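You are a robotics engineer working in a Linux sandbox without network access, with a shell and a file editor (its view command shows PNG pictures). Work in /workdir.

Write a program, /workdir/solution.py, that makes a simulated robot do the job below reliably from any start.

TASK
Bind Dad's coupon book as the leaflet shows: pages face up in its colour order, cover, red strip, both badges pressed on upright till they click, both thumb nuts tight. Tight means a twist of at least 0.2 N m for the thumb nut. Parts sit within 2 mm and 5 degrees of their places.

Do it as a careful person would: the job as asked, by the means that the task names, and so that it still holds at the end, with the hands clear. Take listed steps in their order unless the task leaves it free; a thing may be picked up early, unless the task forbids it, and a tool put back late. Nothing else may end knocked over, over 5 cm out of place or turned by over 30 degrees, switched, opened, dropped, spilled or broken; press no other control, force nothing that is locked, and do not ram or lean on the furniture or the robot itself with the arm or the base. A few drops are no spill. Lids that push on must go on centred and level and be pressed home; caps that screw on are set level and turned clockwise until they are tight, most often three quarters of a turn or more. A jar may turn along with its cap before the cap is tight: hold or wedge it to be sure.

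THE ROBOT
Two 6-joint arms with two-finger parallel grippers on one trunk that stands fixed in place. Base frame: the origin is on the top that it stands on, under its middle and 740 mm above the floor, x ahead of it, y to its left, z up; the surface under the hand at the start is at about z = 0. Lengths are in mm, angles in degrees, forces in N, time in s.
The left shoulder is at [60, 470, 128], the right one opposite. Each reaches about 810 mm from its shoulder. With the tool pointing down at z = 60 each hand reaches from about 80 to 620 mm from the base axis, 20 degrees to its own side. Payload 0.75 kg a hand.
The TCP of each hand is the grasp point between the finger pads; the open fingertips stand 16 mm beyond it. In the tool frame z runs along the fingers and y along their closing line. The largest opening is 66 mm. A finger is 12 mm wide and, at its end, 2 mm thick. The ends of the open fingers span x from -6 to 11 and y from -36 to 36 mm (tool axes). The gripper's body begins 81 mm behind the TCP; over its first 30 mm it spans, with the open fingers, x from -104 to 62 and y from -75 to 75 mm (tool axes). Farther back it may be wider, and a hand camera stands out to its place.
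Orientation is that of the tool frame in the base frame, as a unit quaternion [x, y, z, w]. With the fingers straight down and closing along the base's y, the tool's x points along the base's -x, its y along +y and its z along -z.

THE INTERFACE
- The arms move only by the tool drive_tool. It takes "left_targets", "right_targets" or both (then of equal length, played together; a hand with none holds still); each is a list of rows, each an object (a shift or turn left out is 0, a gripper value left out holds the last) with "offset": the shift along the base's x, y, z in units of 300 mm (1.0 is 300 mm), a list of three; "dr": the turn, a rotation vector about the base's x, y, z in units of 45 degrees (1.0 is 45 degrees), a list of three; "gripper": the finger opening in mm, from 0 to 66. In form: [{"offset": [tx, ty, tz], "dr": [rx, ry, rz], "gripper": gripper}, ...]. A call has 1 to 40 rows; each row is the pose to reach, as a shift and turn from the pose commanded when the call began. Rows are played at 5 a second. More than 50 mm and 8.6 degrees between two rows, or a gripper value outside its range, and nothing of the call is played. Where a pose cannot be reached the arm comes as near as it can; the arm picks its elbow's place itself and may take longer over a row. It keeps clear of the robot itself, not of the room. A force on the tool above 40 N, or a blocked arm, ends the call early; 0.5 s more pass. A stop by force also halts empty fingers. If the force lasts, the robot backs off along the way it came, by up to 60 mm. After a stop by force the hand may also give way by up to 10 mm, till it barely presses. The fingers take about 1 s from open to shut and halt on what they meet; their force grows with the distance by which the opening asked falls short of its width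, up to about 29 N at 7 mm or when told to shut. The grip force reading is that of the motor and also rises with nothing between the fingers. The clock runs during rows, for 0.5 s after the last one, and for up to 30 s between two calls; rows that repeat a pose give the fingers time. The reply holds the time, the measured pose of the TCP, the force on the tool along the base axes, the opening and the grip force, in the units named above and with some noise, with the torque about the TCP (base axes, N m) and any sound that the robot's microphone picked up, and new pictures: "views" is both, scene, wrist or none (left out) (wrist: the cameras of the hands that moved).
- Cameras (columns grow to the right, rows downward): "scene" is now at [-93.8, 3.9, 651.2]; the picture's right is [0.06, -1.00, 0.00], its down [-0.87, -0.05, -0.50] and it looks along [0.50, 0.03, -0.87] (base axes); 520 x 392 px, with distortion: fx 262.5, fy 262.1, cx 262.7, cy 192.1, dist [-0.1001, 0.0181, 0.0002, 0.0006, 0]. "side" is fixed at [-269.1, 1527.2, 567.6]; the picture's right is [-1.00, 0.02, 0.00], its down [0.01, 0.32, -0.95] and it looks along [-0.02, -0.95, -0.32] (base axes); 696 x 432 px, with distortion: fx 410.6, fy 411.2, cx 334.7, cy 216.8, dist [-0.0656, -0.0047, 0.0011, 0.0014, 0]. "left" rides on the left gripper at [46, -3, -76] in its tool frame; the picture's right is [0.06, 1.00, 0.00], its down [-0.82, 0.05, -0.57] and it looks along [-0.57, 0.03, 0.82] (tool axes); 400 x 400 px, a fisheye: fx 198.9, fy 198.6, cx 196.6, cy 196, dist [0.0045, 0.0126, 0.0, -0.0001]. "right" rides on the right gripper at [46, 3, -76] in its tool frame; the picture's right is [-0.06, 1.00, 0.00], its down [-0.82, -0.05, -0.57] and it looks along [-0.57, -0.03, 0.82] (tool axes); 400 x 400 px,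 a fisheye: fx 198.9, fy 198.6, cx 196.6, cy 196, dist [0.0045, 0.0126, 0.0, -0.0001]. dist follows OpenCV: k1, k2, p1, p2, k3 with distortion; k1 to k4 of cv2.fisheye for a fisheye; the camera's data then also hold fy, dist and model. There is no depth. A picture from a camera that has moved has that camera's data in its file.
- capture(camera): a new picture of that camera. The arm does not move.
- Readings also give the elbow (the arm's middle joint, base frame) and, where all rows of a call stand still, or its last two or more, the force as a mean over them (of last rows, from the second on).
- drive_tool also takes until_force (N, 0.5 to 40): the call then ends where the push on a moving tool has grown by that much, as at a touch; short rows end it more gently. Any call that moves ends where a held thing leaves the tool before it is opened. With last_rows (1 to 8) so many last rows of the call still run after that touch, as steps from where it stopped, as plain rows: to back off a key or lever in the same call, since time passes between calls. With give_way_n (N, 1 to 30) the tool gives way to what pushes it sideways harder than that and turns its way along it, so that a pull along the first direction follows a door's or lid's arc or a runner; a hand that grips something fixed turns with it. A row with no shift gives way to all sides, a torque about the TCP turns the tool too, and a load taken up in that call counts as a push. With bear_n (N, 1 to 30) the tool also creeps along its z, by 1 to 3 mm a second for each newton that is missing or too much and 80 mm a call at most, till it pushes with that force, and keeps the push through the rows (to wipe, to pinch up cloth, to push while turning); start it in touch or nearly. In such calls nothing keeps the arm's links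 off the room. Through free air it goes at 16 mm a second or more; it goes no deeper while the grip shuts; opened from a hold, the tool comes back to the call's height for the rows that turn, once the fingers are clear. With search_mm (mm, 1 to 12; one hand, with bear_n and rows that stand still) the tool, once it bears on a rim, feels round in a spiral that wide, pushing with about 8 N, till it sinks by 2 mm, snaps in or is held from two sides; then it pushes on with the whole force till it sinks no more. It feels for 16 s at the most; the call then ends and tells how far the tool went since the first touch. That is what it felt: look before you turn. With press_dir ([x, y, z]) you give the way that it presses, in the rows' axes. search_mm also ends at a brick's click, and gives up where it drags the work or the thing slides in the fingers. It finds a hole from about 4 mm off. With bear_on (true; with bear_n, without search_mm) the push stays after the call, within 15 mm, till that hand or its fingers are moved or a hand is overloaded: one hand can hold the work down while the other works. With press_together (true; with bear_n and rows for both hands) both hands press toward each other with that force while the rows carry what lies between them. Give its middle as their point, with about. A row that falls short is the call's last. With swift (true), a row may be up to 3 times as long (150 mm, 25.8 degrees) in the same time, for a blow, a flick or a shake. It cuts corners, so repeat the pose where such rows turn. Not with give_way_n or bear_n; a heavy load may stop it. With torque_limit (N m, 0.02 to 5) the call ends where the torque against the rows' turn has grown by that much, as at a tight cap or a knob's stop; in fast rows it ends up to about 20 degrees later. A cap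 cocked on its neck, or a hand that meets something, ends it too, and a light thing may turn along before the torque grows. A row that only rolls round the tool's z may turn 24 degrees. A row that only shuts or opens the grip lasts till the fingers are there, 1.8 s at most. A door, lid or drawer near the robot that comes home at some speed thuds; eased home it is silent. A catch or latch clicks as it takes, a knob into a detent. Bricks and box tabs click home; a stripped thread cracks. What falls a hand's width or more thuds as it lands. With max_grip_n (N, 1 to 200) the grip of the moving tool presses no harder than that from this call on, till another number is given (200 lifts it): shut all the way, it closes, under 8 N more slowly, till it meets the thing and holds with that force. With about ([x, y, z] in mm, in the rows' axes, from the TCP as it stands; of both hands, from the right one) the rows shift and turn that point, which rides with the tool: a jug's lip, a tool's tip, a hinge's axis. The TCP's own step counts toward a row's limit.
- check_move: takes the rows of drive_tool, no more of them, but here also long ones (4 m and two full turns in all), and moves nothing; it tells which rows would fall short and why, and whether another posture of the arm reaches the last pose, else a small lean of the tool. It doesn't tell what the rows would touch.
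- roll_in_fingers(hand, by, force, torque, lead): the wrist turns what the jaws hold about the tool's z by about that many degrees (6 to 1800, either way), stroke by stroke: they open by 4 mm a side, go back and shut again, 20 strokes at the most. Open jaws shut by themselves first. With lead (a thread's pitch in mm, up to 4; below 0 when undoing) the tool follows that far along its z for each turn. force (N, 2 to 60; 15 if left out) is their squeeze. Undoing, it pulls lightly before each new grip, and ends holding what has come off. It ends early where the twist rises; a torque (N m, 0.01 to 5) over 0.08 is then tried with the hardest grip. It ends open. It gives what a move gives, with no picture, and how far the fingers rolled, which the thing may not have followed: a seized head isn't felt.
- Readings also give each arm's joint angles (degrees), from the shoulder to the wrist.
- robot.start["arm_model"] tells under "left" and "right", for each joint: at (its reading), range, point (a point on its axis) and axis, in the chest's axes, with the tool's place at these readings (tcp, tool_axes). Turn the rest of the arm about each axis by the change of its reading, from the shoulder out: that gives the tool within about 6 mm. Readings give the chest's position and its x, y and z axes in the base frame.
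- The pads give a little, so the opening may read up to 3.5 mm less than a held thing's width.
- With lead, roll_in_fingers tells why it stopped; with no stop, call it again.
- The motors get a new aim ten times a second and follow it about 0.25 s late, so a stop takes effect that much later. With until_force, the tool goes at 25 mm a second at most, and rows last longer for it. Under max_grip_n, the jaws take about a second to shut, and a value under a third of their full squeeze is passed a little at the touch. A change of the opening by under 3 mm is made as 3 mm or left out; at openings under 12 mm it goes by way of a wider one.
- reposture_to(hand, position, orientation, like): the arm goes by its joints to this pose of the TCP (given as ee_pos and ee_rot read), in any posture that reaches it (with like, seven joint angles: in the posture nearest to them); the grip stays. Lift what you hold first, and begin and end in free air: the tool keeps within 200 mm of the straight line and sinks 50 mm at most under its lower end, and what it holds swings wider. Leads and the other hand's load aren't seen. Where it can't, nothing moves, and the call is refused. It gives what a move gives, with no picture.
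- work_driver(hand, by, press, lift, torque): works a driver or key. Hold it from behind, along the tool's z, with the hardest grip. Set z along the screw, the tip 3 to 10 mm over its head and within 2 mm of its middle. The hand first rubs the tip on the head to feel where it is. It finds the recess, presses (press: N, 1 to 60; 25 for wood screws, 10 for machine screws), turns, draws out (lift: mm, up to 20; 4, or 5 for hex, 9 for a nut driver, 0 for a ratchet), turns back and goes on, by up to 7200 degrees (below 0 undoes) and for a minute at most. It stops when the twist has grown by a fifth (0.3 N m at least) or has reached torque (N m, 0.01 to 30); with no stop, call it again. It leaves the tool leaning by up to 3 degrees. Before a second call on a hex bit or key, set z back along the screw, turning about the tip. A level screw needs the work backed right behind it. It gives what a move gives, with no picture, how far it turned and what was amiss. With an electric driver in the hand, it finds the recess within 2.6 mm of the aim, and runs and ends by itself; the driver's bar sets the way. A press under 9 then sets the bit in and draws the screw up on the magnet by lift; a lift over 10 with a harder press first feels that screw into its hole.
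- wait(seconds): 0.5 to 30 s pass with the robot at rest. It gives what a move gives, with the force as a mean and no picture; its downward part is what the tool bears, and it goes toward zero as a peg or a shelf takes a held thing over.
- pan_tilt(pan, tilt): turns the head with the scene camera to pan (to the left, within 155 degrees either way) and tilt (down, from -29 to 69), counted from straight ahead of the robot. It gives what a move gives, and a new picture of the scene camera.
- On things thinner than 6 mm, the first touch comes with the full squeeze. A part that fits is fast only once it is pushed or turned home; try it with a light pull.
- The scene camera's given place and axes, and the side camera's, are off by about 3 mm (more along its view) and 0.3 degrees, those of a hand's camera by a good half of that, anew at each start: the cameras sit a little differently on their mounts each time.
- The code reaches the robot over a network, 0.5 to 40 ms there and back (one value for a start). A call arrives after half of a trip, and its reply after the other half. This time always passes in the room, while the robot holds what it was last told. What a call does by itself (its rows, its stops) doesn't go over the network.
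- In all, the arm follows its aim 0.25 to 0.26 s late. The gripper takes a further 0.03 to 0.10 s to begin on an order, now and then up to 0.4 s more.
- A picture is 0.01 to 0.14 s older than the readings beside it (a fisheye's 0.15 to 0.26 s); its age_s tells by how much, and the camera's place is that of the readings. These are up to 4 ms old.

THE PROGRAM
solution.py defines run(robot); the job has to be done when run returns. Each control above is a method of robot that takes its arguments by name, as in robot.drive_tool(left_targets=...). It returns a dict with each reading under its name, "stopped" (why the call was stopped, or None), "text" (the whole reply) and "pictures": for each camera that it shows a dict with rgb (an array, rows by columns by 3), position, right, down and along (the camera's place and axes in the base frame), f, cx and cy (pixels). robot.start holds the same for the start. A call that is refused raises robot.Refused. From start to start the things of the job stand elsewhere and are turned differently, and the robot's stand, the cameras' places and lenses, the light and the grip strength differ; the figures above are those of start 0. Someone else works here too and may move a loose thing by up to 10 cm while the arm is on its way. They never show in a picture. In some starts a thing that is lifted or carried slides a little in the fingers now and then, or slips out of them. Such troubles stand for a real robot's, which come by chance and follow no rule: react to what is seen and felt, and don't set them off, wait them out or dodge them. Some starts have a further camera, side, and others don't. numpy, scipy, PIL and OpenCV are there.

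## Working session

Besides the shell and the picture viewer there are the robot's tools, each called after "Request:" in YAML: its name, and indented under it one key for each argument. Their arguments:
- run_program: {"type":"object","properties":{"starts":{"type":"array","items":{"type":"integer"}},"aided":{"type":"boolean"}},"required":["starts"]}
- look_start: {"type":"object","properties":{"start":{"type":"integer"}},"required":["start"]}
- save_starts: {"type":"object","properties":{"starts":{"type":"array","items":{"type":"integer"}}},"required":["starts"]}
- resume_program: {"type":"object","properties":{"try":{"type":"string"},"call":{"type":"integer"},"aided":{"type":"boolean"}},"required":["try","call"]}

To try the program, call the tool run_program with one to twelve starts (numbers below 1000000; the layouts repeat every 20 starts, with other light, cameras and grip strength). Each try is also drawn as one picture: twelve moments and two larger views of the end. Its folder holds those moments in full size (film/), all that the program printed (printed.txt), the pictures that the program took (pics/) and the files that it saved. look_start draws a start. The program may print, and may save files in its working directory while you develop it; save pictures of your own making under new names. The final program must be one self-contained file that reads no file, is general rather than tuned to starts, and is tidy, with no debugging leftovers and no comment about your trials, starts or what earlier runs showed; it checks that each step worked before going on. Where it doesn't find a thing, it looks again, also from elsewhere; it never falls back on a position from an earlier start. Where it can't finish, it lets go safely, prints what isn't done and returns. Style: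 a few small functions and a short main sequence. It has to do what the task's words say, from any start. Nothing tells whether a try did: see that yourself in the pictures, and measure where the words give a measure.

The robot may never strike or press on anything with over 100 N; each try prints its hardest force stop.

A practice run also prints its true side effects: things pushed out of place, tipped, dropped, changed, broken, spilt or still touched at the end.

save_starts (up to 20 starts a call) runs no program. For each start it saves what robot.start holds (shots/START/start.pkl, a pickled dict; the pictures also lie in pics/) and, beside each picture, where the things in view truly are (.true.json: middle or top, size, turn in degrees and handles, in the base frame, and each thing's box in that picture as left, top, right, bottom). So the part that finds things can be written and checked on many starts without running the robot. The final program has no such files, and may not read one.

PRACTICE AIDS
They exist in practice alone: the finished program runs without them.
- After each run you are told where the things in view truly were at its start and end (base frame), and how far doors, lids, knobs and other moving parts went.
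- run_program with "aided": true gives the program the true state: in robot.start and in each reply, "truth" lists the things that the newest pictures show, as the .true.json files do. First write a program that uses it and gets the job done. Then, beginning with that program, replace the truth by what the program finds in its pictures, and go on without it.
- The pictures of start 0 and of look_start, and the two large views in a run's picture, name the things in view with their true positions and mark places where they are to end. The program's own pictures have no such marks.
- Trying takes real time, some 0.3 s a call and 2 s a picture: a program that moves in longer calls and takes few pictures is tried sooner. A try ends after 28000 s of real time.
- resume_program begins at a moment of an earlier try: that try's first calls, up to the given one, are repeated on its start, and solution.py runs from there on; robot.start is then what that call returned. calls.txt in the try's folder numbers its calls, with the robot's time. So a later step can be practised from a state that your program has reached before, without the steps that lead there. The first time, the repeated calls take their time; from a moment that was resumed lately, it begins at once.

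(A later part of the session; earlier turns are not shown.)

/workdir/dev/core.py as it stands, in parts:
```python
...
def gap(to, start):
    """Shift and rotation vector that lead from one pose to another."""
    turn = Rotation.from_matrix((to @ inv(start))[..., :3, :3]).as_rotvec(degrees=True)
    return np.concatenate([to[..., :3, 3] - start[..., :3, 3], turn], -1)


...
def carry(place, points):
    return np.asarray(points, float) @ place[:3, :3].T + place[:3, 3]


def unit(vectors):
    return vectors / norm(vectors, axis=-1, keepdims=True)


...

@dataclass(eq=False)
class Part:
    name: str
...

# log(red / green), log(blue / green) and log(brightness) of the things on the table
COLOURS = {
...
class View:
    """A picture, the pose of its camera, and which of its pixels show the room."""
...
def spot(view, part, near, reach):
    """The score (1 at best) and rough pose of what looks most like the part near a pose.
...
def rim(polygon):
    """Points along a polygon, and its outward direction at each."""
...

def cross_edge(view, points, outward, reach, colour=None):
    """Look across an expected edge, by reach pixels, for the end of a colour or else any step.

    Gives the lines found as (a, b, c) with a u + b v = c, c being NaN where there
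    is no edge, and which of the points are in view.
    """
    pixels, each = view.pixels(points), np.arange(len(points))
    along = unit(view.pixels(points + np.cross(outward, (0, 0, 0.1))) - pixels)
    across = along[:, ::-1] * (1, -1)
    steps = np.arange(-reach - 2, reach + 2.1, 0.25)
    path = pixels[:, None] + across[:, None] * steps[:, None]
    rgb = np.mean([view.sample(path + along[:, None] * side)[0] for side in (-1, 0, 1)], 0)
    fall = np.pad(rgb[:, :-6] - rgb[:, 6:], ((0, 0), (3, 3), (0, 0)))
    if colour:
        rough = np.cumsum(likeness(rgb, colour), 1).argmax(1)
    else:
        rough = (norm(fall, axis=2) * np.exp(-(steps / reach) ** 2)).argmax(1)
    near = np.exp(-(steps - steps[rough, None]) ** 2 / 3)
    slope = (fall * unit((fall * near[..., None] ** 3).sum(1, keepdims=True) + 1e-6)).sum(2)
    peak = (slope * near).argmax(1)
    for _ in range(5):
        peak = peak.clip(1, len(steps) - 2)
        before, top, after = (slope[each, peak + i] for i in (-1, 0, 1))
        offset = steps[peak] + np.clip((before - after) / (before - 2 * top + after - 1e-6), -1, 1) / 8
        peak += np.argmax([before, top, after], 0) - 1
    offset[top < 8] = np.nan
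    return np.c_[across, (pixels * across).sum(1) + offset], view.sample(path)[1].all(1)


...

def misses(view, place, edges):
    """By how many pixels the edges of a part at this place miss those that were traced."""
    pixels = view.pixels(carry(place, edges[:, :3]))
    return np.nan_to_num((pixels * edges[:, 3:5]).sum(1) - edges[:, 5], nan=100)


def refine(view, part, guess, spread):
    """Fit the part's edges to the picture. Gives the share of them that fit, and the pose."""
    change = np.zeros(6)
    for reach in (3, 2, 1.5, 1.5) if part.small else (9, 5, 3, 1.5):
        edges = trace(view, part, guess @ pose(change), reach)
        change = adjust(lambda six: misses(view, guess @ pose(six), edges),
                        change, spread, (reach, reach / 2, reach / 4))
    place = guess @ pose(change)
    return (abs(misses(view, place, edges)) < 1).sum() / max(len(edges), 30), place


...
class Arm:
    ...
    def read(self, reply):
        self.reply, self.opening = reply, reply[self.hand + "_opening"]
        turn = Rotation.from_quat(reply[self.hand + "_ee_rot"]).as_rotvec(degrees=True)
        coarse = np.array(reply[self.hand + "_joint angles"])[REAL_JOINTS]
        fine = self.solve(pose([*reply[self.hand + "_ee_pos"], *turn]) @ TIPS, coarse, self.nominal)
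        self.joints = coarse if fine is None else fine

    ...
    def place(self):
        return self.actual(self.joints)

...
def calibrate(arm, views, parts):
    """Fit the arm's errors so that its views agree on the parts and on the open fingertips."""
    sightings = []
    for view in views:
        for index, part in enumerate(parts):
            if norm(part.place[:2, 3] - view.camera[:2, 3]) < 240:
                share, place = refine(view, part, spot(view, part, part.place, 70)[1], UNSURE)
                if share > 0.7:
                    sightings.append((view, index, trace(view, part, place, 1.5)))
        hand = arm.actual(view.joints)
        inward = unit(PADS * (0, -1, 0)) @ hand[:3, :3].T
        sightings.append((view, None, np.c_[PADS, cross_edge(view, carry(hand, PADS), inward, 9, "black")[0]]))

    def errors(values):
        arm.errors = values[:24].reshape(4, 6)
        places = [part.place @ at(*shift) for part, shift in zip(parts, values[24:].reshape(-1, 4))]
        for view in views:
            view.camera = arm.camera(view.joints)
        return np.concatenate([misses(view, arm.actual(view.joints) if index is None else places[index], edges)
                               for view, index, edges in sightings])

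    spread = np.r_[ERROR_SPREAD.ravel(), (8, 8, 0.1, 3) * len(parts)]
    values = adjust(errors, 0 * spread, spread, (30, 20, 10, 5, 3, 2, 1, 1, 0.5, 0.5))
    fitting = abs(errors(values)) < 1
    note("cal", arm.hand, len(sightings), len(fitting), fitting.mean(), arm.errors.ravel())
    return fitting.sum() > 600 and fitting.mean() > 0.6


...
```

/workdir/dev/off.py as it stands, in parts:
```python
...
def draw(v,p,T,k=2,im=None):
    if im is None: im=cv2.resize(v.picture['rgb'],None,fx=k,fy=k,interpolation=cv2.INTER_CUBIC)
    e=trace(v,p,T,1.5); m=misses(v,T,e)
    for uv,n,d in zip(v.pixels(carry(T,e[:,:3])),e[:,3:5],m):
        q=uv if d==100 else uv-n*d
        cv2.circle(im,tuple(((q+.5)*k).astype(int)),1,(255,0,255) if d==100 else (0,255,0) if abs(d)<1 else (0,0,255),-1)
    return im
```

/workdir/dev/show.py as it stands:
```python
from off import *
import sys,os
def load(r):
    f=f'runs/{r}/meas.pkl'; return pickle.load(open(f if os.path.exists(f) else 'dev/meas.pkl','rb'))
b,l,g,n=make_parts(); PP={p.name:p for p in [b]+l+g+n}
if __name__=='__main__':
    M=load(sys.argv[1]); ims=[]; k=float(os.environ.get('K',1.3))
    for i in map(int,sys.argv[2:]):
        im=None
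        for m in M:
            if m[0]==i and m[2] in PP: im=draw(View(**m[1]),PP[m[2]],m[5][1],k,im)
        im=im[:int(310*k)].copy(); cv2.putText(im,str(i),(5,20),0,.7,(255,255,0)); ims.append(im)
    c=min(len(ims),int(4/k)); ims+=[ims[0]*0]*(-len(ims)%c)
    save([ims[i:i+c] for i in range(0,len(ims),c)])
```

View /workdir/v/a.png

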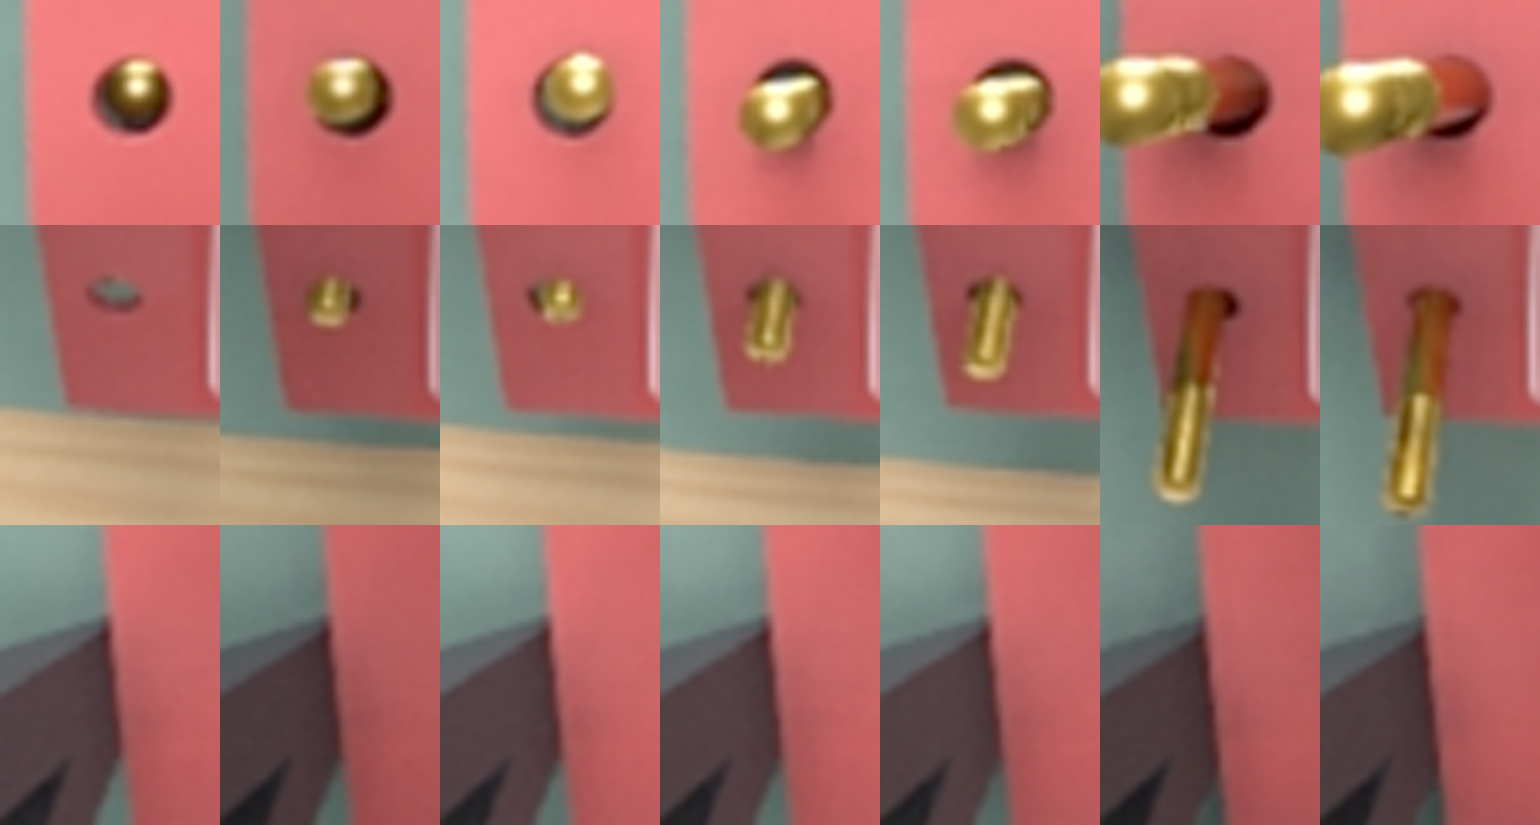

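```bash
cd /workdir; python3 - <<'EOF'
s=open('src/p2.py').read()
a=s.index("# log(red"); b=s.index("@dataclass\nclass View")
s=s[:a]+'''# log(red / green), log(blue / green) and log(brightness) of things, plain and with sheen
COLOURS = {
    "red": [(1.05, 0.03, 4.2), (0.84, 0, 4.4), (0.5, 0.05, 4.85)],
    "orange": [(0.47, -0.78, 4.6), (0.42, -0.58, 4.95)],
    "yellow": [(0.11, -0.95, 4.7), (0.1, -0.58, 5.2)],
    "green": [(-0.55, -0.6, 4.5), (-0.36, -0.38, 4.9)],
    "blue": [(-0.62, 0.4, 4.8), (-0.4, 0.33, 5.1)],
    "white": [(-0.02, 0.06, 4.9), (-0.02, 0.06, 5.25)],
    "black": [(-0.02, 0.08, 3.8), (0, 0.1, 4.3)],
    "brass": [(0.23, -0.82, 4.1), (0.17, -0.77, 4.9)],
    "mat": [(-0.25, -0.07, 4.35), (-0.18, -0.05, 4.85)],
    "wood": [(0.12, -0.22, 4.2), (0.08, -0.14, 4.9), (0.25, -0.36, 4.7)],
}
LOOK_ALIKES = {"brass": ["yellow", "orange"], "yellow": ["brass"], "orange": ["brass"], "black": ["white"]}


def likeness(rgb, colour):
    """From 1 where pixels clearly have this colour to -1 where they clearly have another."""
    log = np.log(np.maximum(rgb, 0) + 10)
    tone = np.stack([log[..., 0] - log[..., 1], log[..., 2] - log[..., 1], log.mean(-1)], -1)
    own, other = (np.min([norm((tone - sample) * (1, 1, 0.3), axis=-1)
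                          for name in names for sample in COLOURS[name]], 0)
                  for names in ([colour], set(COLOURS) - {colour, *LOOK_ALIKES.get(colour, [])}))
    return np.clip(3 * (other - own) / (other + own), -1, 1)


'''+s[b:]
a=s.index("def cross_edge("); b=s.index("def misses(")
s=s[:a]+'''def cross_edge(view, points, outward, reach):
    """Look across an expected edge, by reach pixels, for where the colour inside it ends.

    Gives the lines found as (a, b, c) with a u + b v = c, c being NaN where there
    is no edge, and which of the points are in view.
    """
    pixels, each = view.pixels(points), np.arange(len(points))
    along = unit(view.pixels(points + np.cross(outward, (0, 0, 0.1))) - pixels)
    across = along[:, ::-1] * (1, -1)
    steps = np.arange(-reach, reach + 0.1, 0.25)
    path = pixels[:, None] + across[:, None] * steps[:, None]
    rgb = np.mean([view.sample(path + along[:, None] * side)[0] for side in (-1, 0, 1)], 0)
    inside, _, outside = (np.median(third, 1, keepdims=True) for third in np.array_split(rgb, 3, 1))
    change = norm(rgb - inside, axis=2) / norm(outside - inside, axis=2).clip(1, 90)
    rough = np.cumsum(0.5 - change.clip(0, 1), 1).argmax(1)
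    near = np.exp(-(steps - steps[rough, None]) ** 2 / 3)
    fall = np.pad(rgb[:, :-6] - rgb[:, 6:], ((0, 0), (3, 3), (0, 0)))
    slope = (fall * unit((fall * near[..., None] ** 3).sum(1, keepdims=True) + 1e-6)).sum(2)
    peak = (slope * near).argmax(1)
    for _ in range(5):
        peak = peak.clip(1, len(steps) - 2)
        before, top, after = (slope[each, peak + i] for i in (-1, 0, 1))
        offset = steps[peak] + np.clip((before - after) / (before - 2 * top + after - 1e-6), -1, 1) / 8
        peak += np.argmax([before, top, after], 0) - 1
    offset[top < 8] = np.nan
    return np.c_[across, (pixels * across).sum(1) + offset], view.sample(path)[1].all(1)


def trace(view, part, place, reach):
    """The part's edges that should show: rows of a point on the part and the line found."""
    rows = []
    for polygon in (part.outline, part.mark)[:1 + part.small]:
        points, outward = rim(polygon)
        lines, shown = cross_edge(view, carry(place, points), outward @ place[:3, :3].T, reach)
        if polygon is part.outline:  # the top's edge is crisp only where the side below it is hidden
            shown &= (((inv(place) @ view.camera)[:3, 3] - points) * outward).sum(1) < 0
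        rows.append(np.c_[points, lines][shown])
    return np.vstack(rows)


'''+s[b:]
s=s.replace("(3, 2, 1.5, 1.5) if part.small else (9, 5, 3, 1.5)","(5, 4, 3, 3) if part.small else (14, 10, 6, 3)").replace("(reach, reach / 2, reach / 4)","(reach / 2, reach / 4, reach / 8)")
open('src/p2.py','w').write(s)
s=open('src/p4.py').read().replace('inward, 9, "black")','inward, 12)').replace("place, 1.5)","place, 3)")
open('src/p4.py','w').write(s)
EOF
sed -i 's/trace(v,p,T,1.5)/trace(v,p,T,3)/' dev/off.py; cat src/p?.py > dev/core.py
cat > dev/t11.py <<'EOF'
from show import *
for i,v,n,g,sp,o in load('x'):
    if i in(37,44,46,49,53,56,71,84,92,94,104):
        v=View(**v); sc,T=spot(v,PP[n],g,20); sh,T=refine(v,PP[n],T,sp); print(i,n,round(sc,2),round(sh,2),gap(T,np.eye(4)))
EOF
python3 dev/t11.py &  python3 dev/t2.py | sed 's/\[[^]]*\] *$//; s/pads.*\]//'; wait; python3 dev/t4.py | awk '{print}' | tr -s ' ' | grep -v 'nut\|heart'
```

```text
37 back board 0.89 0.77 [248.77 -61.21   6.82  -0.02  -0.24  -0.53]
44 back board 0.68 0.7 [247.6  -60.64   7.34  -0.58   0.2   -0.31]
46 back board 0.65 0.54 [247.93 -59.74  30.83   0.01  -5.67  -0.39]
49 back board 0.76 0.88 [ 228.35    5.26    6.94    1.21   -0.36 -179.39]
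53 back board 0.85 0.86 [ 228.4     5.27    6.84    0.25    0.01 -179.35]
56 back board 0.86 0.84 [ 240.02    4.64    7.71    0.33    0.   -178.57]
71 back board 0.74 0.97 [ 239.35    4.8     8.06    0.1    -0.   -178.99]
84 red page 0.74 0.98 [ 245.99    4.13   55.68   -0.11   -0.1  -178.48]
92 orange page 0.87 0.99 [367.14 198.97  20.78  -0.     0.05   0.57]
94 orange page 0.77 0.98 [366.72 198.95  21.41  -0.01   0.1    0.33]
104 red page 0.46 0.91 [ 245.02  -10.56   14.04    0.28   -0.05 -178.67]Traceback (most recent call last):
  File "/workdir/dev/t2.py", line 4, in <module>
    parts,out=setup(s)
              ~~~~~^^^
  File "/workdir/dev/off.py", line 16, in setup
    if l['tag']=='cal' and l['h']==h: rb.next=l['r']; V.append(A.look())
                                                               ~~~~~~^^
  File "/workdir/dev/core.py", line 365, in look
    self.play([self.goal], views="wrist")
    ~~~~~~~~~^^^^^^^^^^^^^^^^^^^^^^^^^^^^
  File "/workdir/dev/core.py", line 386, in play
    self.read(self.robot.drive_tool(**{self.hand + "_targets": rows}, **options))
              ^^^^^^^^^^^^^^^^^^^^^
AttributeError: 'Fake' object has no attribute 'drive_tool'
Traceback (most recent call last):
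  File "/workdir/dev/t4.py", line 4, in <module>
    parts,out=cal(s)
              ~~~^^^
  File "/workdir/dev/off.py", line 20, in cal
    parts,out=setup(s); E=pickle.load(open('dev/E.pkl','rb'))
              ~~~~~^^^
  File "/workdir/dev/off.py", line 16, in setup
    if l['tag']=='cal' and l['h']==h: rb.next=l['r']; V.append(A.look())
                                                               ~~~~~~^^
  File "/workdir/dev/core.py", line 365, in look
    self.play([self.goal], views="wrist")
    ~~~~~~~~~^^^^^^^^^^^^^^^^^^^^^^^^^^^^
  File "/workdir/dev/core.py", line 386, in play
    self.read(self.robot.drive_tool(**{self.hand + "_targets": rows}, **options))
              ^^^^^^^^^^^^^^^^^^^^^
AttributeError: 'Fake' object has no attribute 'drive_tool'
```

```bash
cd /workdir && ls . src dev runs 2>/dev/null | head -120 && cat dev/build.sh && cat src/p1.py src/p2.py
```

```text
.:
dev
pics
runs
shots
solution.py
src
start0
v

dev:
E.pkl
M.pkl
a1.py
a10.py
a11.py
a2.py
a3.pkl
a3.py
a4.py
a5.py
a6.py
a7.py
a8.py
a9.py
arm0.py
b1.py
ba.pkl
build.sh
cal0.pkl
cal1.pkl
cal2.pkl
cal3.pkl
core.py
e1.py
e2.py
e3.py
hook.py
kin.py
meas.pkl
mont.py
off.py
replay.py
sheet.py
show.py
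t1.py
t10.py
t11.py
t2.py
t3.py
t4.py
t5.py
t6.py
t7.py
t8.py
t9.py
v2.py
vis.py
x1.py
x2.py
x3.py

runs:
002_start0
003_start0
004_start0
004_start1
004_start2
004_start3
005_start0
006_start0
007_start1
008_start1
009_start1
010_start1
011_start1
011_start2

src:
p1.py
p2.py
p3.py
p4.py
#!/bin/bash
# usage: build.sh [extra dev files]  -> solution.py
cd /workdir; cat src/p?.py > dev/core.py; cat dev/core.py "$@" > solution.py
"""Bind the coupon book: six pages, cover, strip, two badges and two thumb nuts.

The head camera finds the flat parts. Each arm then works out its own errors from
hand-camera pictures of them, and measures every part again before, while and after
it handles it. Poses are 4x4 matrices in the base frame, in mm and degrees. A part's
pose is that of the middle of its top face, a hand's that of its fingertips, z up.
"""
from dataclasses import dataclass

import cv2
import numpy as np
from numpy.linalg import inv, norm
from scipy.spatial.transform import Rotation


class Trouble(Exception):
    """A step did not work."""


# ---------------------------------------------------------------- geometry

def pose(six):
    """Pose(s) from a shift and a rotation vector."""
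    six = np.array(six, float)
    matrix = np.tile(np.eye(4), six.shape[:-1] + (1, 1))
    matrix[..., :3, :3] = Rotation.from_rotvec(six[..., 3:], degrees=True).as_matrix()
    matrix[..., :3, 3] = six[..., :3]
    return matrix


def at(x=0, y=0, z=0, yaw=0):
    return pose([x, y, z, 0, 0, yaw])


def gap(to, start):
    """Shift and rotation vector that lead from one pose to another."""
    turn = Rotation.from_matrix((to @ inv(start))[..., :3, :3]).as_rotvec(degrees=True)
    return np.concatenate([to[..., :3, 3] - start[..., :3, 3], turn], -1)


def yaw_of(place):
    return np.degrees(np.arctan2(place[1, 0], place[0, 0]))


def carry(place, points):
    return np.asarray(points, float) @ place[:3, :3].T + place[:3, 3]


def unit(vectors):
    return vectors / norm(vectors, axis=-1, keepdims=True)


def adjust(errors, values, spread, scales):
    """Robust least squares, for values that are expected within spread of zero."""
    prior = np.asarray(spread, float) ** -2
    for scale in scales:
        now = errors(values)
        slope = np.array([errors(values + step) - now for step in np.eye(len(values)) / 1e3]) * 1e3
        weighted = slope / (1 + (now / scale) ** 2)
        values = values - np.linalg.solve(weighted @ slope.T + np.diag(prior),
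                                          weighted @ now + prior * values)
    return values


# ------------------------------------------------------------------- parts

def rectangle(length, width):
    return np.array([(-1, -1), (1, -1), (1, 1), (-1, 1)]) * (length / 2, width / 2)


def rosette(radii):
    """Polygon with corners at these distances from its middle, the first one upward."""
    angle = np.linspace(0, 2 * np.pi, len(radii), endpoint=False)
    return np.c_[-np.sin(angle), np.cos(angle)] * np.array(radii)[:, None]


STAR = rosette([8, 3.3] * 5)
HEART = np.array([(0, -6.5), (6, 0.5), (7, 3), (6, 5.5), (3.5, 6.5), (1.3, 5.6), (0, 4),
                  (-1.3, 5.6), (-3.5, 6.5), (-6, 5.5), (-7, 3), (-6, 0.5)])


@dataclass(eq=False)
class Part:
    name: str
    colour: str
    outline: np.ndarray
    thickness: float
    rest: float                 # height of what it is laid out on
    symmetry: float = 180       # the turn after which its shape repeats
    mark: np.ndarray = None     # outline of the emblem or hole of a small part
    mark_shade: int = -1        # darker or lighter than the face
    place: np.ndarray = None    # where it was last seen

    @property
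    def size(self):
        return np.ptp(self.outline, axis=0)

    @property
    def small(self):
        return self.mark is not None


PAGE_ORDER = "red", "orange", "yellow", "green", "blue", "white"
TABLE, TRAY, RACK = 0, 6, 18


def make_parts():
    board = Part("back board", "black", rectangle(152, 58), 8, TABLE)
    leaves = [Part(colour + " page", colour, rectangle(140, 58), 3, RACK) for colour in PAGE_ORDER]
    leaves += [Part("cover", "black", rectangle(140, 58), 3, RACK),
               Part("strip", "red", rectangle(140, 16), 5, RACK)]
    badges = [Part("star badge", "yellow", rosette([11] * 36), 9, TRAY, 72, STAR),
              Part("heart badge", "red", rosette([11] * 36), 9, TRAY, 360, HEART, 1)]
    nuts = [Part(name, "brass", rosette([13] * 36), 14, TRAY, 1, rosette([2.6] * 12))
            for name in ("first thumb nut", "second thumb nut")]
    return board, leaves, badges, nuts


# ------------------------------------------------------------------ vision

# log(red / green), log(blue / green) and log(brightness) of things, plain and with sheen
COLOURS = {
    "red": [(1.05, 0.03, 4.2), (0.84, 0, 4.4), (0.5, 0.05, 4.85)],
    "orange": [(0.47, -0.78, 4.6), (0.42, -0.58, 4.95)],
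    "yellow": [(0.11, -0.95, 4.7), (0.1, -0.58, 5.2)],
    "green": [(-0.55, -0.6, 4.5), (-0.36, -0.38, 4.9)],
    "blue": [(-0.62, 0.4, 4.8), (-0.4, 0.33, 5.1)],
    "white": [(-0.02, 0.06, 4.9), (-0.02, 0.06, 5.25)],
    "black": [(-0.02, 0.08, 3.8), (0, 0.1, 4.3)],
    "brass": [(0.23, -0.82, 4.1), (0.17, -0.77, 4.9)],
    "mat": [(-0.25, -0.07, 4.35), (-0.18, -0.05, 4.85)],
    "wood": [(0.12, -0.22, 4.2), (0.08, -0.14, 4.9), (0.25, -0.36, 4.7)],
}
LOOK_ALIKES = {"brass": ["yellow", "orange"], "yellow": ["brass"], "orange": ["brass"], "black": ["white"]}


def likeness(rgb, colour):
    """From 1 where pixels clearly have this colour to -1 where they clearly have another."""
    log = np.log(np.maximum(rgb, 0) + 10)
    tone = np.stack([log[..., 0] - log[..., 1], log[..., 2] - log[..., 1], log.mean(-1)], -1)
    own, other = (np.min([norm((tone - sample) * (1, 1, 0.3), axis=-1)
                          for name in names for sample in COLOURS[name]], 0)
                  for names in ([colour], set(COLOURS) - {colour, *LOOK_ALIKES.get(colour, [])}))
    return np.clip(3 * (other - own) / (other + own), -1, 1)


@dataclass
class View:
    """A picture, the pose of its camera, and which of its pixels show the room."""
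    picture: dict
    camera: np.ndarray
    clear: np.ndarray
    joints: np.ndarray = None

    def pixels(self, points):
        return project(self.picture, carry(inv(self.camera), points))

    def sample(self, pixels):
        u, v = np.moveaxis(pixels.astype(np.float32), -1, 0)
        return (cv2.remap(self.picture["rgb"].astype(np.float32), u, v, cv2.INTER_CUBIC),
                cv2.remap(self.clear, u, v, cv2.INTER_NEAREST))


def project(picture, points):
    """Pixels of points that are given in the camera's frame."""
    off_axis, k = norm(points[..., :2], axis=-1, keepdims=True) + 1e-9, picture["dist"]
    r = np.arctan2(off_axis, points[..., 2:])
    if picture["model"] != "fisheye":
        r = np.tan(r)
    bent = points[..., :2] / off_axis * (r + k[0] * r ** 3 + k[1] * r ** 5)
    return bent * (picture["f"], picture["fy"]) + (picture["cx"], picture["cy"])


def camera_of(picture):
    axes = np.array([picture["right"], picture["down"], picture["along"]]).T
    return pose([*picture["position"], *Rotation.from_matrix(axes).as_rotvec(degrees=True)])


def grid(reach, step):
    """Points that cover a square or rectangle round the origin, as rows and columns."""
    x, y = np.meshgrid(*(np.arange(-n, n + 1) * step for n in np.broadcast_to(reach, 2) // step))
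    return np.stack([x, y, 0 * x], -1)


def stencil(polygon, yaw, reach, step):
    """How much of each cell of a grid a turned polygon covers."""
    cells = 2 * (reach // step) + 1
    fine = np.zeros((cells * 5,) * 2, np.float32)
    corners = polygon @ at(yaw=yaw)[:2, :2].T * 5 / step + len(fine) // 2
    cv2.fillPoly(fine, [corners.round().astype(np.int32)], 1)
    return cv2.resize(fine, (cells, cells), interpolation=cv2.INTER_AREA)


def spot(view, part, near, reach):
    """The score (1 at best) and rough pose of what looks most like the part near a pose.

    The face counts by its colour; a mark on it by its shape alone, since it often glares.
    """
    step, half = (1, 18) if part.small else (2, 90)
    points = grid(np.add(reach, half), step)
    rgb, clear = view.sample(view.pixels(carry(near, points)))
    colour = (likeness(rgb, part.colour) * clear).astype(np.float32)
    green, inner = rgb[10:-10, 10:-10, 1], slice(half // step, -half // step)
    matches = []
    for yaw in np.arange(-part.symmetry / 2, part.symmetry / 2, 12 if part.small else 3):
        inside = stencil(part.outline, yaw, half, step)
        outside = cv2.dilate(inside, np.ones((7, 7))) - inside
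        scores = cv2.matchTemplate(colour, inside / inside.sum() - outside / outside.sum(), cv2.TM_CCORR) / 2
        if part.small:
            mark = stencil(part.mark, yaw, half - 10, step) * part.mark_shade
            scores = (scores + cv2.matchTemplate(green, mark, cv2.TM_CCOEFF_NORMED)) / 2
        _, score, _, (column, row) = cv2.minMaxLoc(scores * clear[inner, inner])
        matches.append((score, *points[inner, inner][row, column], yaw))
    score, *where = max(matches)
    return score, near @ at(*where)


def rim(polygon):
    """Points along a polygon, and its outward direction at each."""
    points, outward = [], []
    for start, side in zip(polygon, np.roll(polygon, -1, 0) - polygon):
        count = int(norm(side) / 2.5) + 1
        points += [(*(start + side * (i + 0.5) / count), 0) for i in range(count)]
        outward += [(side[1], -side[0], 0)] * count
    return np.array(points), unit(np.array(outward))


def cross_edge(view, points, outward, reach):
    """Look across an expected edge, by reach pixels, for where the colour inside it ends.

    Gives the lines found as (a, b, c) with a u + b v = c, c being NaN where there
    is no edge, and which of the points are in view.
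    """
    pixels, each = view.pixels(points), np.arange(len(points))
    along = unit(view.pixels(points + np.cross(outward, (0, 0, 0.1))) - pixels)
    across = along[:, ::-1] * (1, -1)
    steps = np.arange(-reach, reach + 0.1, 0.25)
    path = pixels[:, None] + across[:, None] * steps[:, None]
    rgb = np.mean([view.sample(path + along[:, None] * side)[0] for side in (-1, 0, 1)], 0)
    inside, _, outside = (np.median(third, 1, keepdims=True) for third in np.array_split(rgb, 3, 1))
    change = norm(rgb - inside, axis=2) / norm(outside - inside, axis=2).clip(1, 90)
    rough = np.cumsum(0.5 - change.clip(0, 1), 1).argmax(1)
    near = np.exp(-(steps - steps[rough, None]) ** 2 / 3)
    fall = np.pad(rgb[:, :-6] - rgb[:, 6:], ((0, 0), (3, 3), (0, 0)))
    slope = (fall * unit((fall * near[..., None] ** 3).sum(1, keepdims=True) + 1e-6)).sum(2)
    peak = (slope * near).argmax(1)
    for _ in range(5):
        peak = peak.clip(1, len(steps) - 2)
        before, top, after = (slope[each, peak + i] for i in (-1, 0, 1))
        offset = steps[peak] + np.clip((before - after) / (before - 2 * top + after - 1e-6), -1, 1) / 8
        peak += np.argmax([before, top, after], 0) - 1
    offset[top < 8] = np.nan
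    return np.c_[across, (pixels * across).sum(1) + offset], view.sample(path)[1].all(1)


def trace(view, part, place, reach):
    """The part's edges that should show: rows of a point on the part and the line found."""
    rows = []
    for polygon in (part.outline, part.mark)[:1 + part.small]:
        points, outward = rim(polygon)
        lines, shown = cross_edge(view, carry(place, points), outward @ place[:3, :3].T, reach)
        if polygon is part.outline:  # the top's edge is crisp only where the side below it is hidden
            shown &= (((inv(place) @ view.camera)[:3, 3] - points) * outward).sum(1) < 0
        rows.append(np.c_[points, lines][shown])
    return np.vstack(rows)


def misses(view, place, edges):
    """By how many pixels the edges of a part at this place miss those that were traced."""
    pixels = view.pixels(carry(place, edges[:, :3]))
    return np.nan_to_num((pixels * edges[:, 3:5]).sum(1) - edges[:, 5], nan=100)


def refine(view, part, guess, spread):
    """Fit the part's edges to the picture. Gives the share of them that fit, and the pose."""
    change = np.zeros(6)
    for reach in (5, 4, 3, 3) if part.small else (14, 10, 6, 3):
        edges = trace(view, part, guess @ pose(change), reach)
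        change = adjust(lambda six: misses(view, guess @ pose(six), edges),
                        change, spread, (reach / 2, reach / 4, reach / 8))
    place = guess @ pose(change)
    return (abs(misses(view, place, edges)) < 1).sum() / max(len(edges), 30), place
```

```bash
cd /workdir && cat src/p3.py src/p4.py
```

```text
# -------------------------------------------------------------------- arms

REAL_JOINTS = [0, 1, 3, 4, 5, 6]
TIPS = pose([0, 0, 16, 0, 180, 0])                    # the hand's frame in the tool's
DRAG = np.array([0.11, 0.7, 0.5, 0.18, 0.2, 0.2])     # how far friction holds each joint back
RUN_UP = np.array([1.2, -1.8, -1.6, 2, 2, 2])         # the joints' way into an exact stop
FINGER = np.array([(-13, -2, -1), (3, -2, -1), (-13, 4, -1), (-26, 22, 51),
                   (-33, 60, 71), (28, -2, 66), (28, 0, 91), (28, 60, 91)])
# Likely size of an arm's errors: its stand, its joints' zeros, their sag, its camera's mount
ERROR_SPREAD = np.array([[6, 6, 6, 0.5, 0.5, 0.5], [3] * 6, [0.05, 0.3, 0.3, 0.05, 0.2, 0.05],
                         [2, 2, 3, 0.35, 0.25, 0.25]])
CRUISE = 85


class Arm:
    """One arm with its gripper and camera, and a model of where they truly are."""

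    def __init__(self, robot, hand):
        self.robot, self.hand, self.side = robot, hand, 1 if hand == "left" else -1
        model, chest = robot.start["arm_model"][hand], np.array(robot.start["chest position"])
        self.zero, self.range, points, axes = (np.array(model[key], float)[REAL_JOINTS]
                                               for key in ("at", "range", "point", "axis"))
        self.shoulder = points[1] + chest
        self.twists = np.zeros((6, 4, 4))
        self.twists[:, :3, :3] = np.cross(np.eye(3), unit(axes)[:, None])
        self.twists[:, :3, 3] = np.cross(points + chest, unit(axes))
        turn = Rotation.from_matrix(np.transpose(model["tool_axes"]))
        self.home = pose([*(model["tcp"] + chest), *turn.as_rotvec(degrees=True)]) @ TIPS
        self.errors, self.drag = np.zeros((4, 6)), np.zeros(6)
        self.read(robot.start)
        self.goal = self.joints
        self.mount = inv(self.place) @ camera_of(robot.start["pictures"][hand])

    def nominal(self, joints):
        """The hand's pose as the robot reads it."""
        place = np.eye(4)
        for twist, angle in zip(self.twists, np.radians(joints - self.zero).T[..., None, None]):
            place = place @ (np.eye(4) + np.sin(angle) * twist + (1 - np.cos(angle)) * twist @ twist)
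        return place @ self.home

    def actual(self, joints):
        """The hand's pose with the arm's errors."""
        stand, zeros, sag, _ = self.errors
        return pose(stand) @ self.nominal(joints + zeros + sag * (80 - joints[..., 2:3]) / 40)

    def solve(self, target, joints, model):
        """The joint angles near the given ones that bring the hand to a pose, or None."""
        for _ in range(30):
            error = gap(target, model(joints + np.eye(7, 6, -1) / 1e3))
            if abs(error[0]).max() < 1e-3:
                return joints
            step = np.linalg.lstsq((error[0] - error[1:]).T * 1e3, error[0], rcond=None)[0]
            joints = joints + step * min(1, 15 / abs(step).max())
        return None

    def joints_for(self, target):
        """The joint angles for a pose with the fingers about down, or None if out of reach."""
        x, y, _ = target[:3, 3] - self.shoulder
        swing = np.degrees(np.arctan2(-self.side * y, x))
        roll = (swing + self.side * yaw_of(target) + 180) % 360 - 180
        joints = self.solve(target, np.array([swing, 10, 80, 0, 90, roll]), self.actual)
        inside = joints is not None and np.all(joints == joints.clip(*(self.range + (4, -4)).T))
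        return joints if inside else None

    def read(self, reply):
        self.reply, self.opening = reply, reply[self.hand + "_opening"]
        turn = Rotation.from_quat(reply[self.hand + "_ee_rot"]).as_rotvec(degrees=True)
        coarse = np.array(reply[self.hand + "_joint angles"])[REAL_JOINTS]
        fine = self.solve(pose([*reply[self.hand + "_ee_pos"], *turn]) @ TIPS, coarse, self.nominal)
        self.joints = coarse if fine is None else fine

    @property
    def place(self):
        return self.actual(self.joints)

    def camera(self, joints):
        return self.actual(joints) @ self.mount @ pose(self.errors[3])

    def look(self):
        """Take a picture, with the fingers and the lens's rim masked out."""
        self.play([self.goal], views="wrist")
        picture = self.reply["pictures"][self.hand]
        view = View(picture, self.camera(self.joints), np.zeros(picture["rgb"].shape[:2], np.uint8),
                    self.joints)
        cv2.circle(view.clear, (round(picture["cx"]), round(picture["cy"])), 214, 1, -1)
        for side in (1, -1):
            finger = carry(self.place, (FINGER + (0, self.opening / 2, 0)) * (1, side, 1))
            cv2.fillConvexPoly(view.clear, cv2.convexHull(view.pixels(finger).astype(np.int32)), 0)
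        return view

    def play(self, path, gripper=None, **options):
        """Lead the joints along a path, aiming ahead of each by its drag."""
        for first in range(0, len(path), 40):
            start, rows = self.nominal(self.goal + self.drag) @ inv(TIPS), []
            for joints in path[first:first + 40]:
                self.drag = np.clip(self.drag + 2 * (joints - self.goal), -DRAG, DRAG)
                self.goal = joints
                step = gap(self.nominal(joints + self.drag) @ inv(TIPS), start)
                rows.append({"offset": list(step[:3] / 300), "dr": list(step[3:] / 45)})
            if gripper is not None:
                rows[0]["gripper"] = gripper
            self.read(self.robot.drive_tool(**{self.hand + "_targets": rows}, **options))
            if self.reply["stopped"]:
                self.goal, self.drag = self.joints, np.zeros(6)
                return

    def learn(self, share):
        """Allow for this share of the last miss in the moves to come."""
        self.goal = self.goal + share * (self.joints - self.goal)

    def line(self, start, target, stride):
        """Joint angles along a straight way of the hand, with the wrist kept in its range."""
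        end = self.joints_for(target)
        if end is None:
            raise Trouble(f"{target[:3, 3].round()} is out of the {self.hand} arm's reach")
        origin = self.actual(start)[:3, 3]
        swing = max(abs(end - start).max(), abs((end - start) @ (1, 0, 0, 0, 0, -1)))
        count = int(max(norm(target[:3, 3] - origin) / stride, swing / 7)) + 1
        path = []
        for share in np.arange(1, count + 1) / count:
            joints = start + share * (end - start)
            place = self.actual(joints)
            place[:3, 3] = origin + share * (target[:3, 3] - origin)
            path.append(self.solve(place, joints, self.actual))
        return path

    def move(self, *targets, stride=22, **options):
        path = [self.goal]
        for target in targets:
            path += self.line(path[-1], target, stride)
        self.play(path[1:] + path[-1:], **options)

    def rise(self, height, stride=4, **options):
        """Go straight up, or down if the height is below zero."""
        self.move(at(z=height) @ self.actual(self.goal), stride=stride, **options)

    def travel(self, target, **options):
        """Go to a pose by a way that is above everything on the table."""
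        ends = [at(z=CRUISE - place[2, 3]) @ place
                for place in (self.actual(self.goal), target) if place[2, 3] < CRUISE]
        self.move(*ends, target, **options)
        self.learn(0.5)

    def settle(self, target, within):
        """Stop exactly at a pose. Joints that stick make no small steps, so each try has a run-up."""
        self.move(target)
        joints = self.goal
        for attempt in range(12):
            self.play([joints + RUN_UP * share
                       for share in (0.5, 1, 1, 0.6, 0.35, 0.2, 0.1, 0.04, 0, 0, 0)])
            x, y, z, *turn = gap(target, self.place)
            note("   settle", np.array([x, y, z, *turn]))
            if norm([x, y, z / 5, turn[2] * 0.8]) < within * (1 + attempt / 8):
                return
            self.learn(0.4 if attempt else 0.8)
        raise Trouble(f"the {self.hand} hand does not come to rest where it should")

    def grip(self, opening, force=200):
        self.play([self.goal] * 4, gripper=opening, max_grip_n=force)

    def park(self):
        self.travel(at(*self.shoulder[:2], 214) @ at(240), gripper=66)


# ----------------------------------------------------------- finding things

LYING = np.array([5, 5, 1, 0.3, 0.3, 10])       # leeway of a pose that is being refined
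UNSURE = np.array([20, 20, 20, 6, 6, 10])
PADS = np.array([(x, y, 0) for x in (-6, -4, -2) for y in (-33, 33)])


def calibrate(arm, views, parts):
    """Fit the arm's errors so that its views agree on the parts and on the open fingertips."""
    sightings = []
    for view in views:
        for index, part in enumerate(parts):
            if norm(part.place[:2, 3] - view.camera[:2, 3]) < 240:
                share, place = refine(view, part, spot(view, part, part.place, 70)[1], UNSURE)
                if share > 0.7:
                    sightings.append((view, index, trace(view, part, place, 3)))
        hand = arm.actual(view.joints)
        inward = unit(PADS * (0, -1, 0)) @ hand[:3, :3].T
        sightings.append((view, None, np.c_[PADS, cross_edge(view, carry(hand, PADS), inward, 12)[0]]))

    def errors(values):
        arm.errors = values[:24].reshape(4, 6)
        places = [part.place @ at(*shift) for part, shift in zip(parts, values[24:].reshape(-1, 4))]
        for view in views:
            view.camera = arm.camera(view.joints)
        return np.concatenate([misses(view, arm.actual(view.joints) if index is None else places[index], edges)
                               for view, index, edges in sightings])

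    spread = np.r_[ERROR_SPREAD.ravel(), (8, 8, 0.1, 3) * len(parts)]
    values = adjust(errors, 0 * spread, spread, (30, 20, 10, 5, 3, 2, 1, 1, 0.5, 0.5))
    fitting = abs(errors(values)) < 1
    note("cal", arm.hand, len(sightings), len(fitting), fitting.mean(), arm.errors.ravel())
    return fitting.sum() > 600 and fitting.mean() > 0.6


def overview(robot, parts):
    """Find the parts roughly with the head camera."""
    picture = robot.pan_tilt(pan=0, tilt=62)["pictures"]["scene"]
    view = View(picture, camera_of(picture), np.ones(picture["rgb"].shape[:2], np.uint8))
    for part in parts:
        score, part.place = spot(view, part, at(310, 0, part.rest + part.thickness), (180, 560))
        cv2.fillPoly(view.clear, [view.pixels(carry(part.place, rim(rectangle(*part.size + 16))[0])).round().astype(np.int32)], 0)
        note("scene", part.name, score, part.place)


def tour(arm, parts):
    """Views of the arm's side of the table and of its middle, with the hand turned every way."""
    side = arm.side
    x, y = np.mean([part.place[:2, 3] for part in parts if part.place[1, 3] * side > 0], 0)
    for place in (at(x, y, 190), at(x, y, 100, 80 * side), at(260, 60 * side, 150, 70 * side),
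                  at(280, 0, 120), at(300, 60 * side, 130, -90 * side),
                  at(x - 30, y - 50 * side, 140, -175 * side), at(x, y, 100, -80 * side)):
        arm.travel(place)
        yield arm.look()
```

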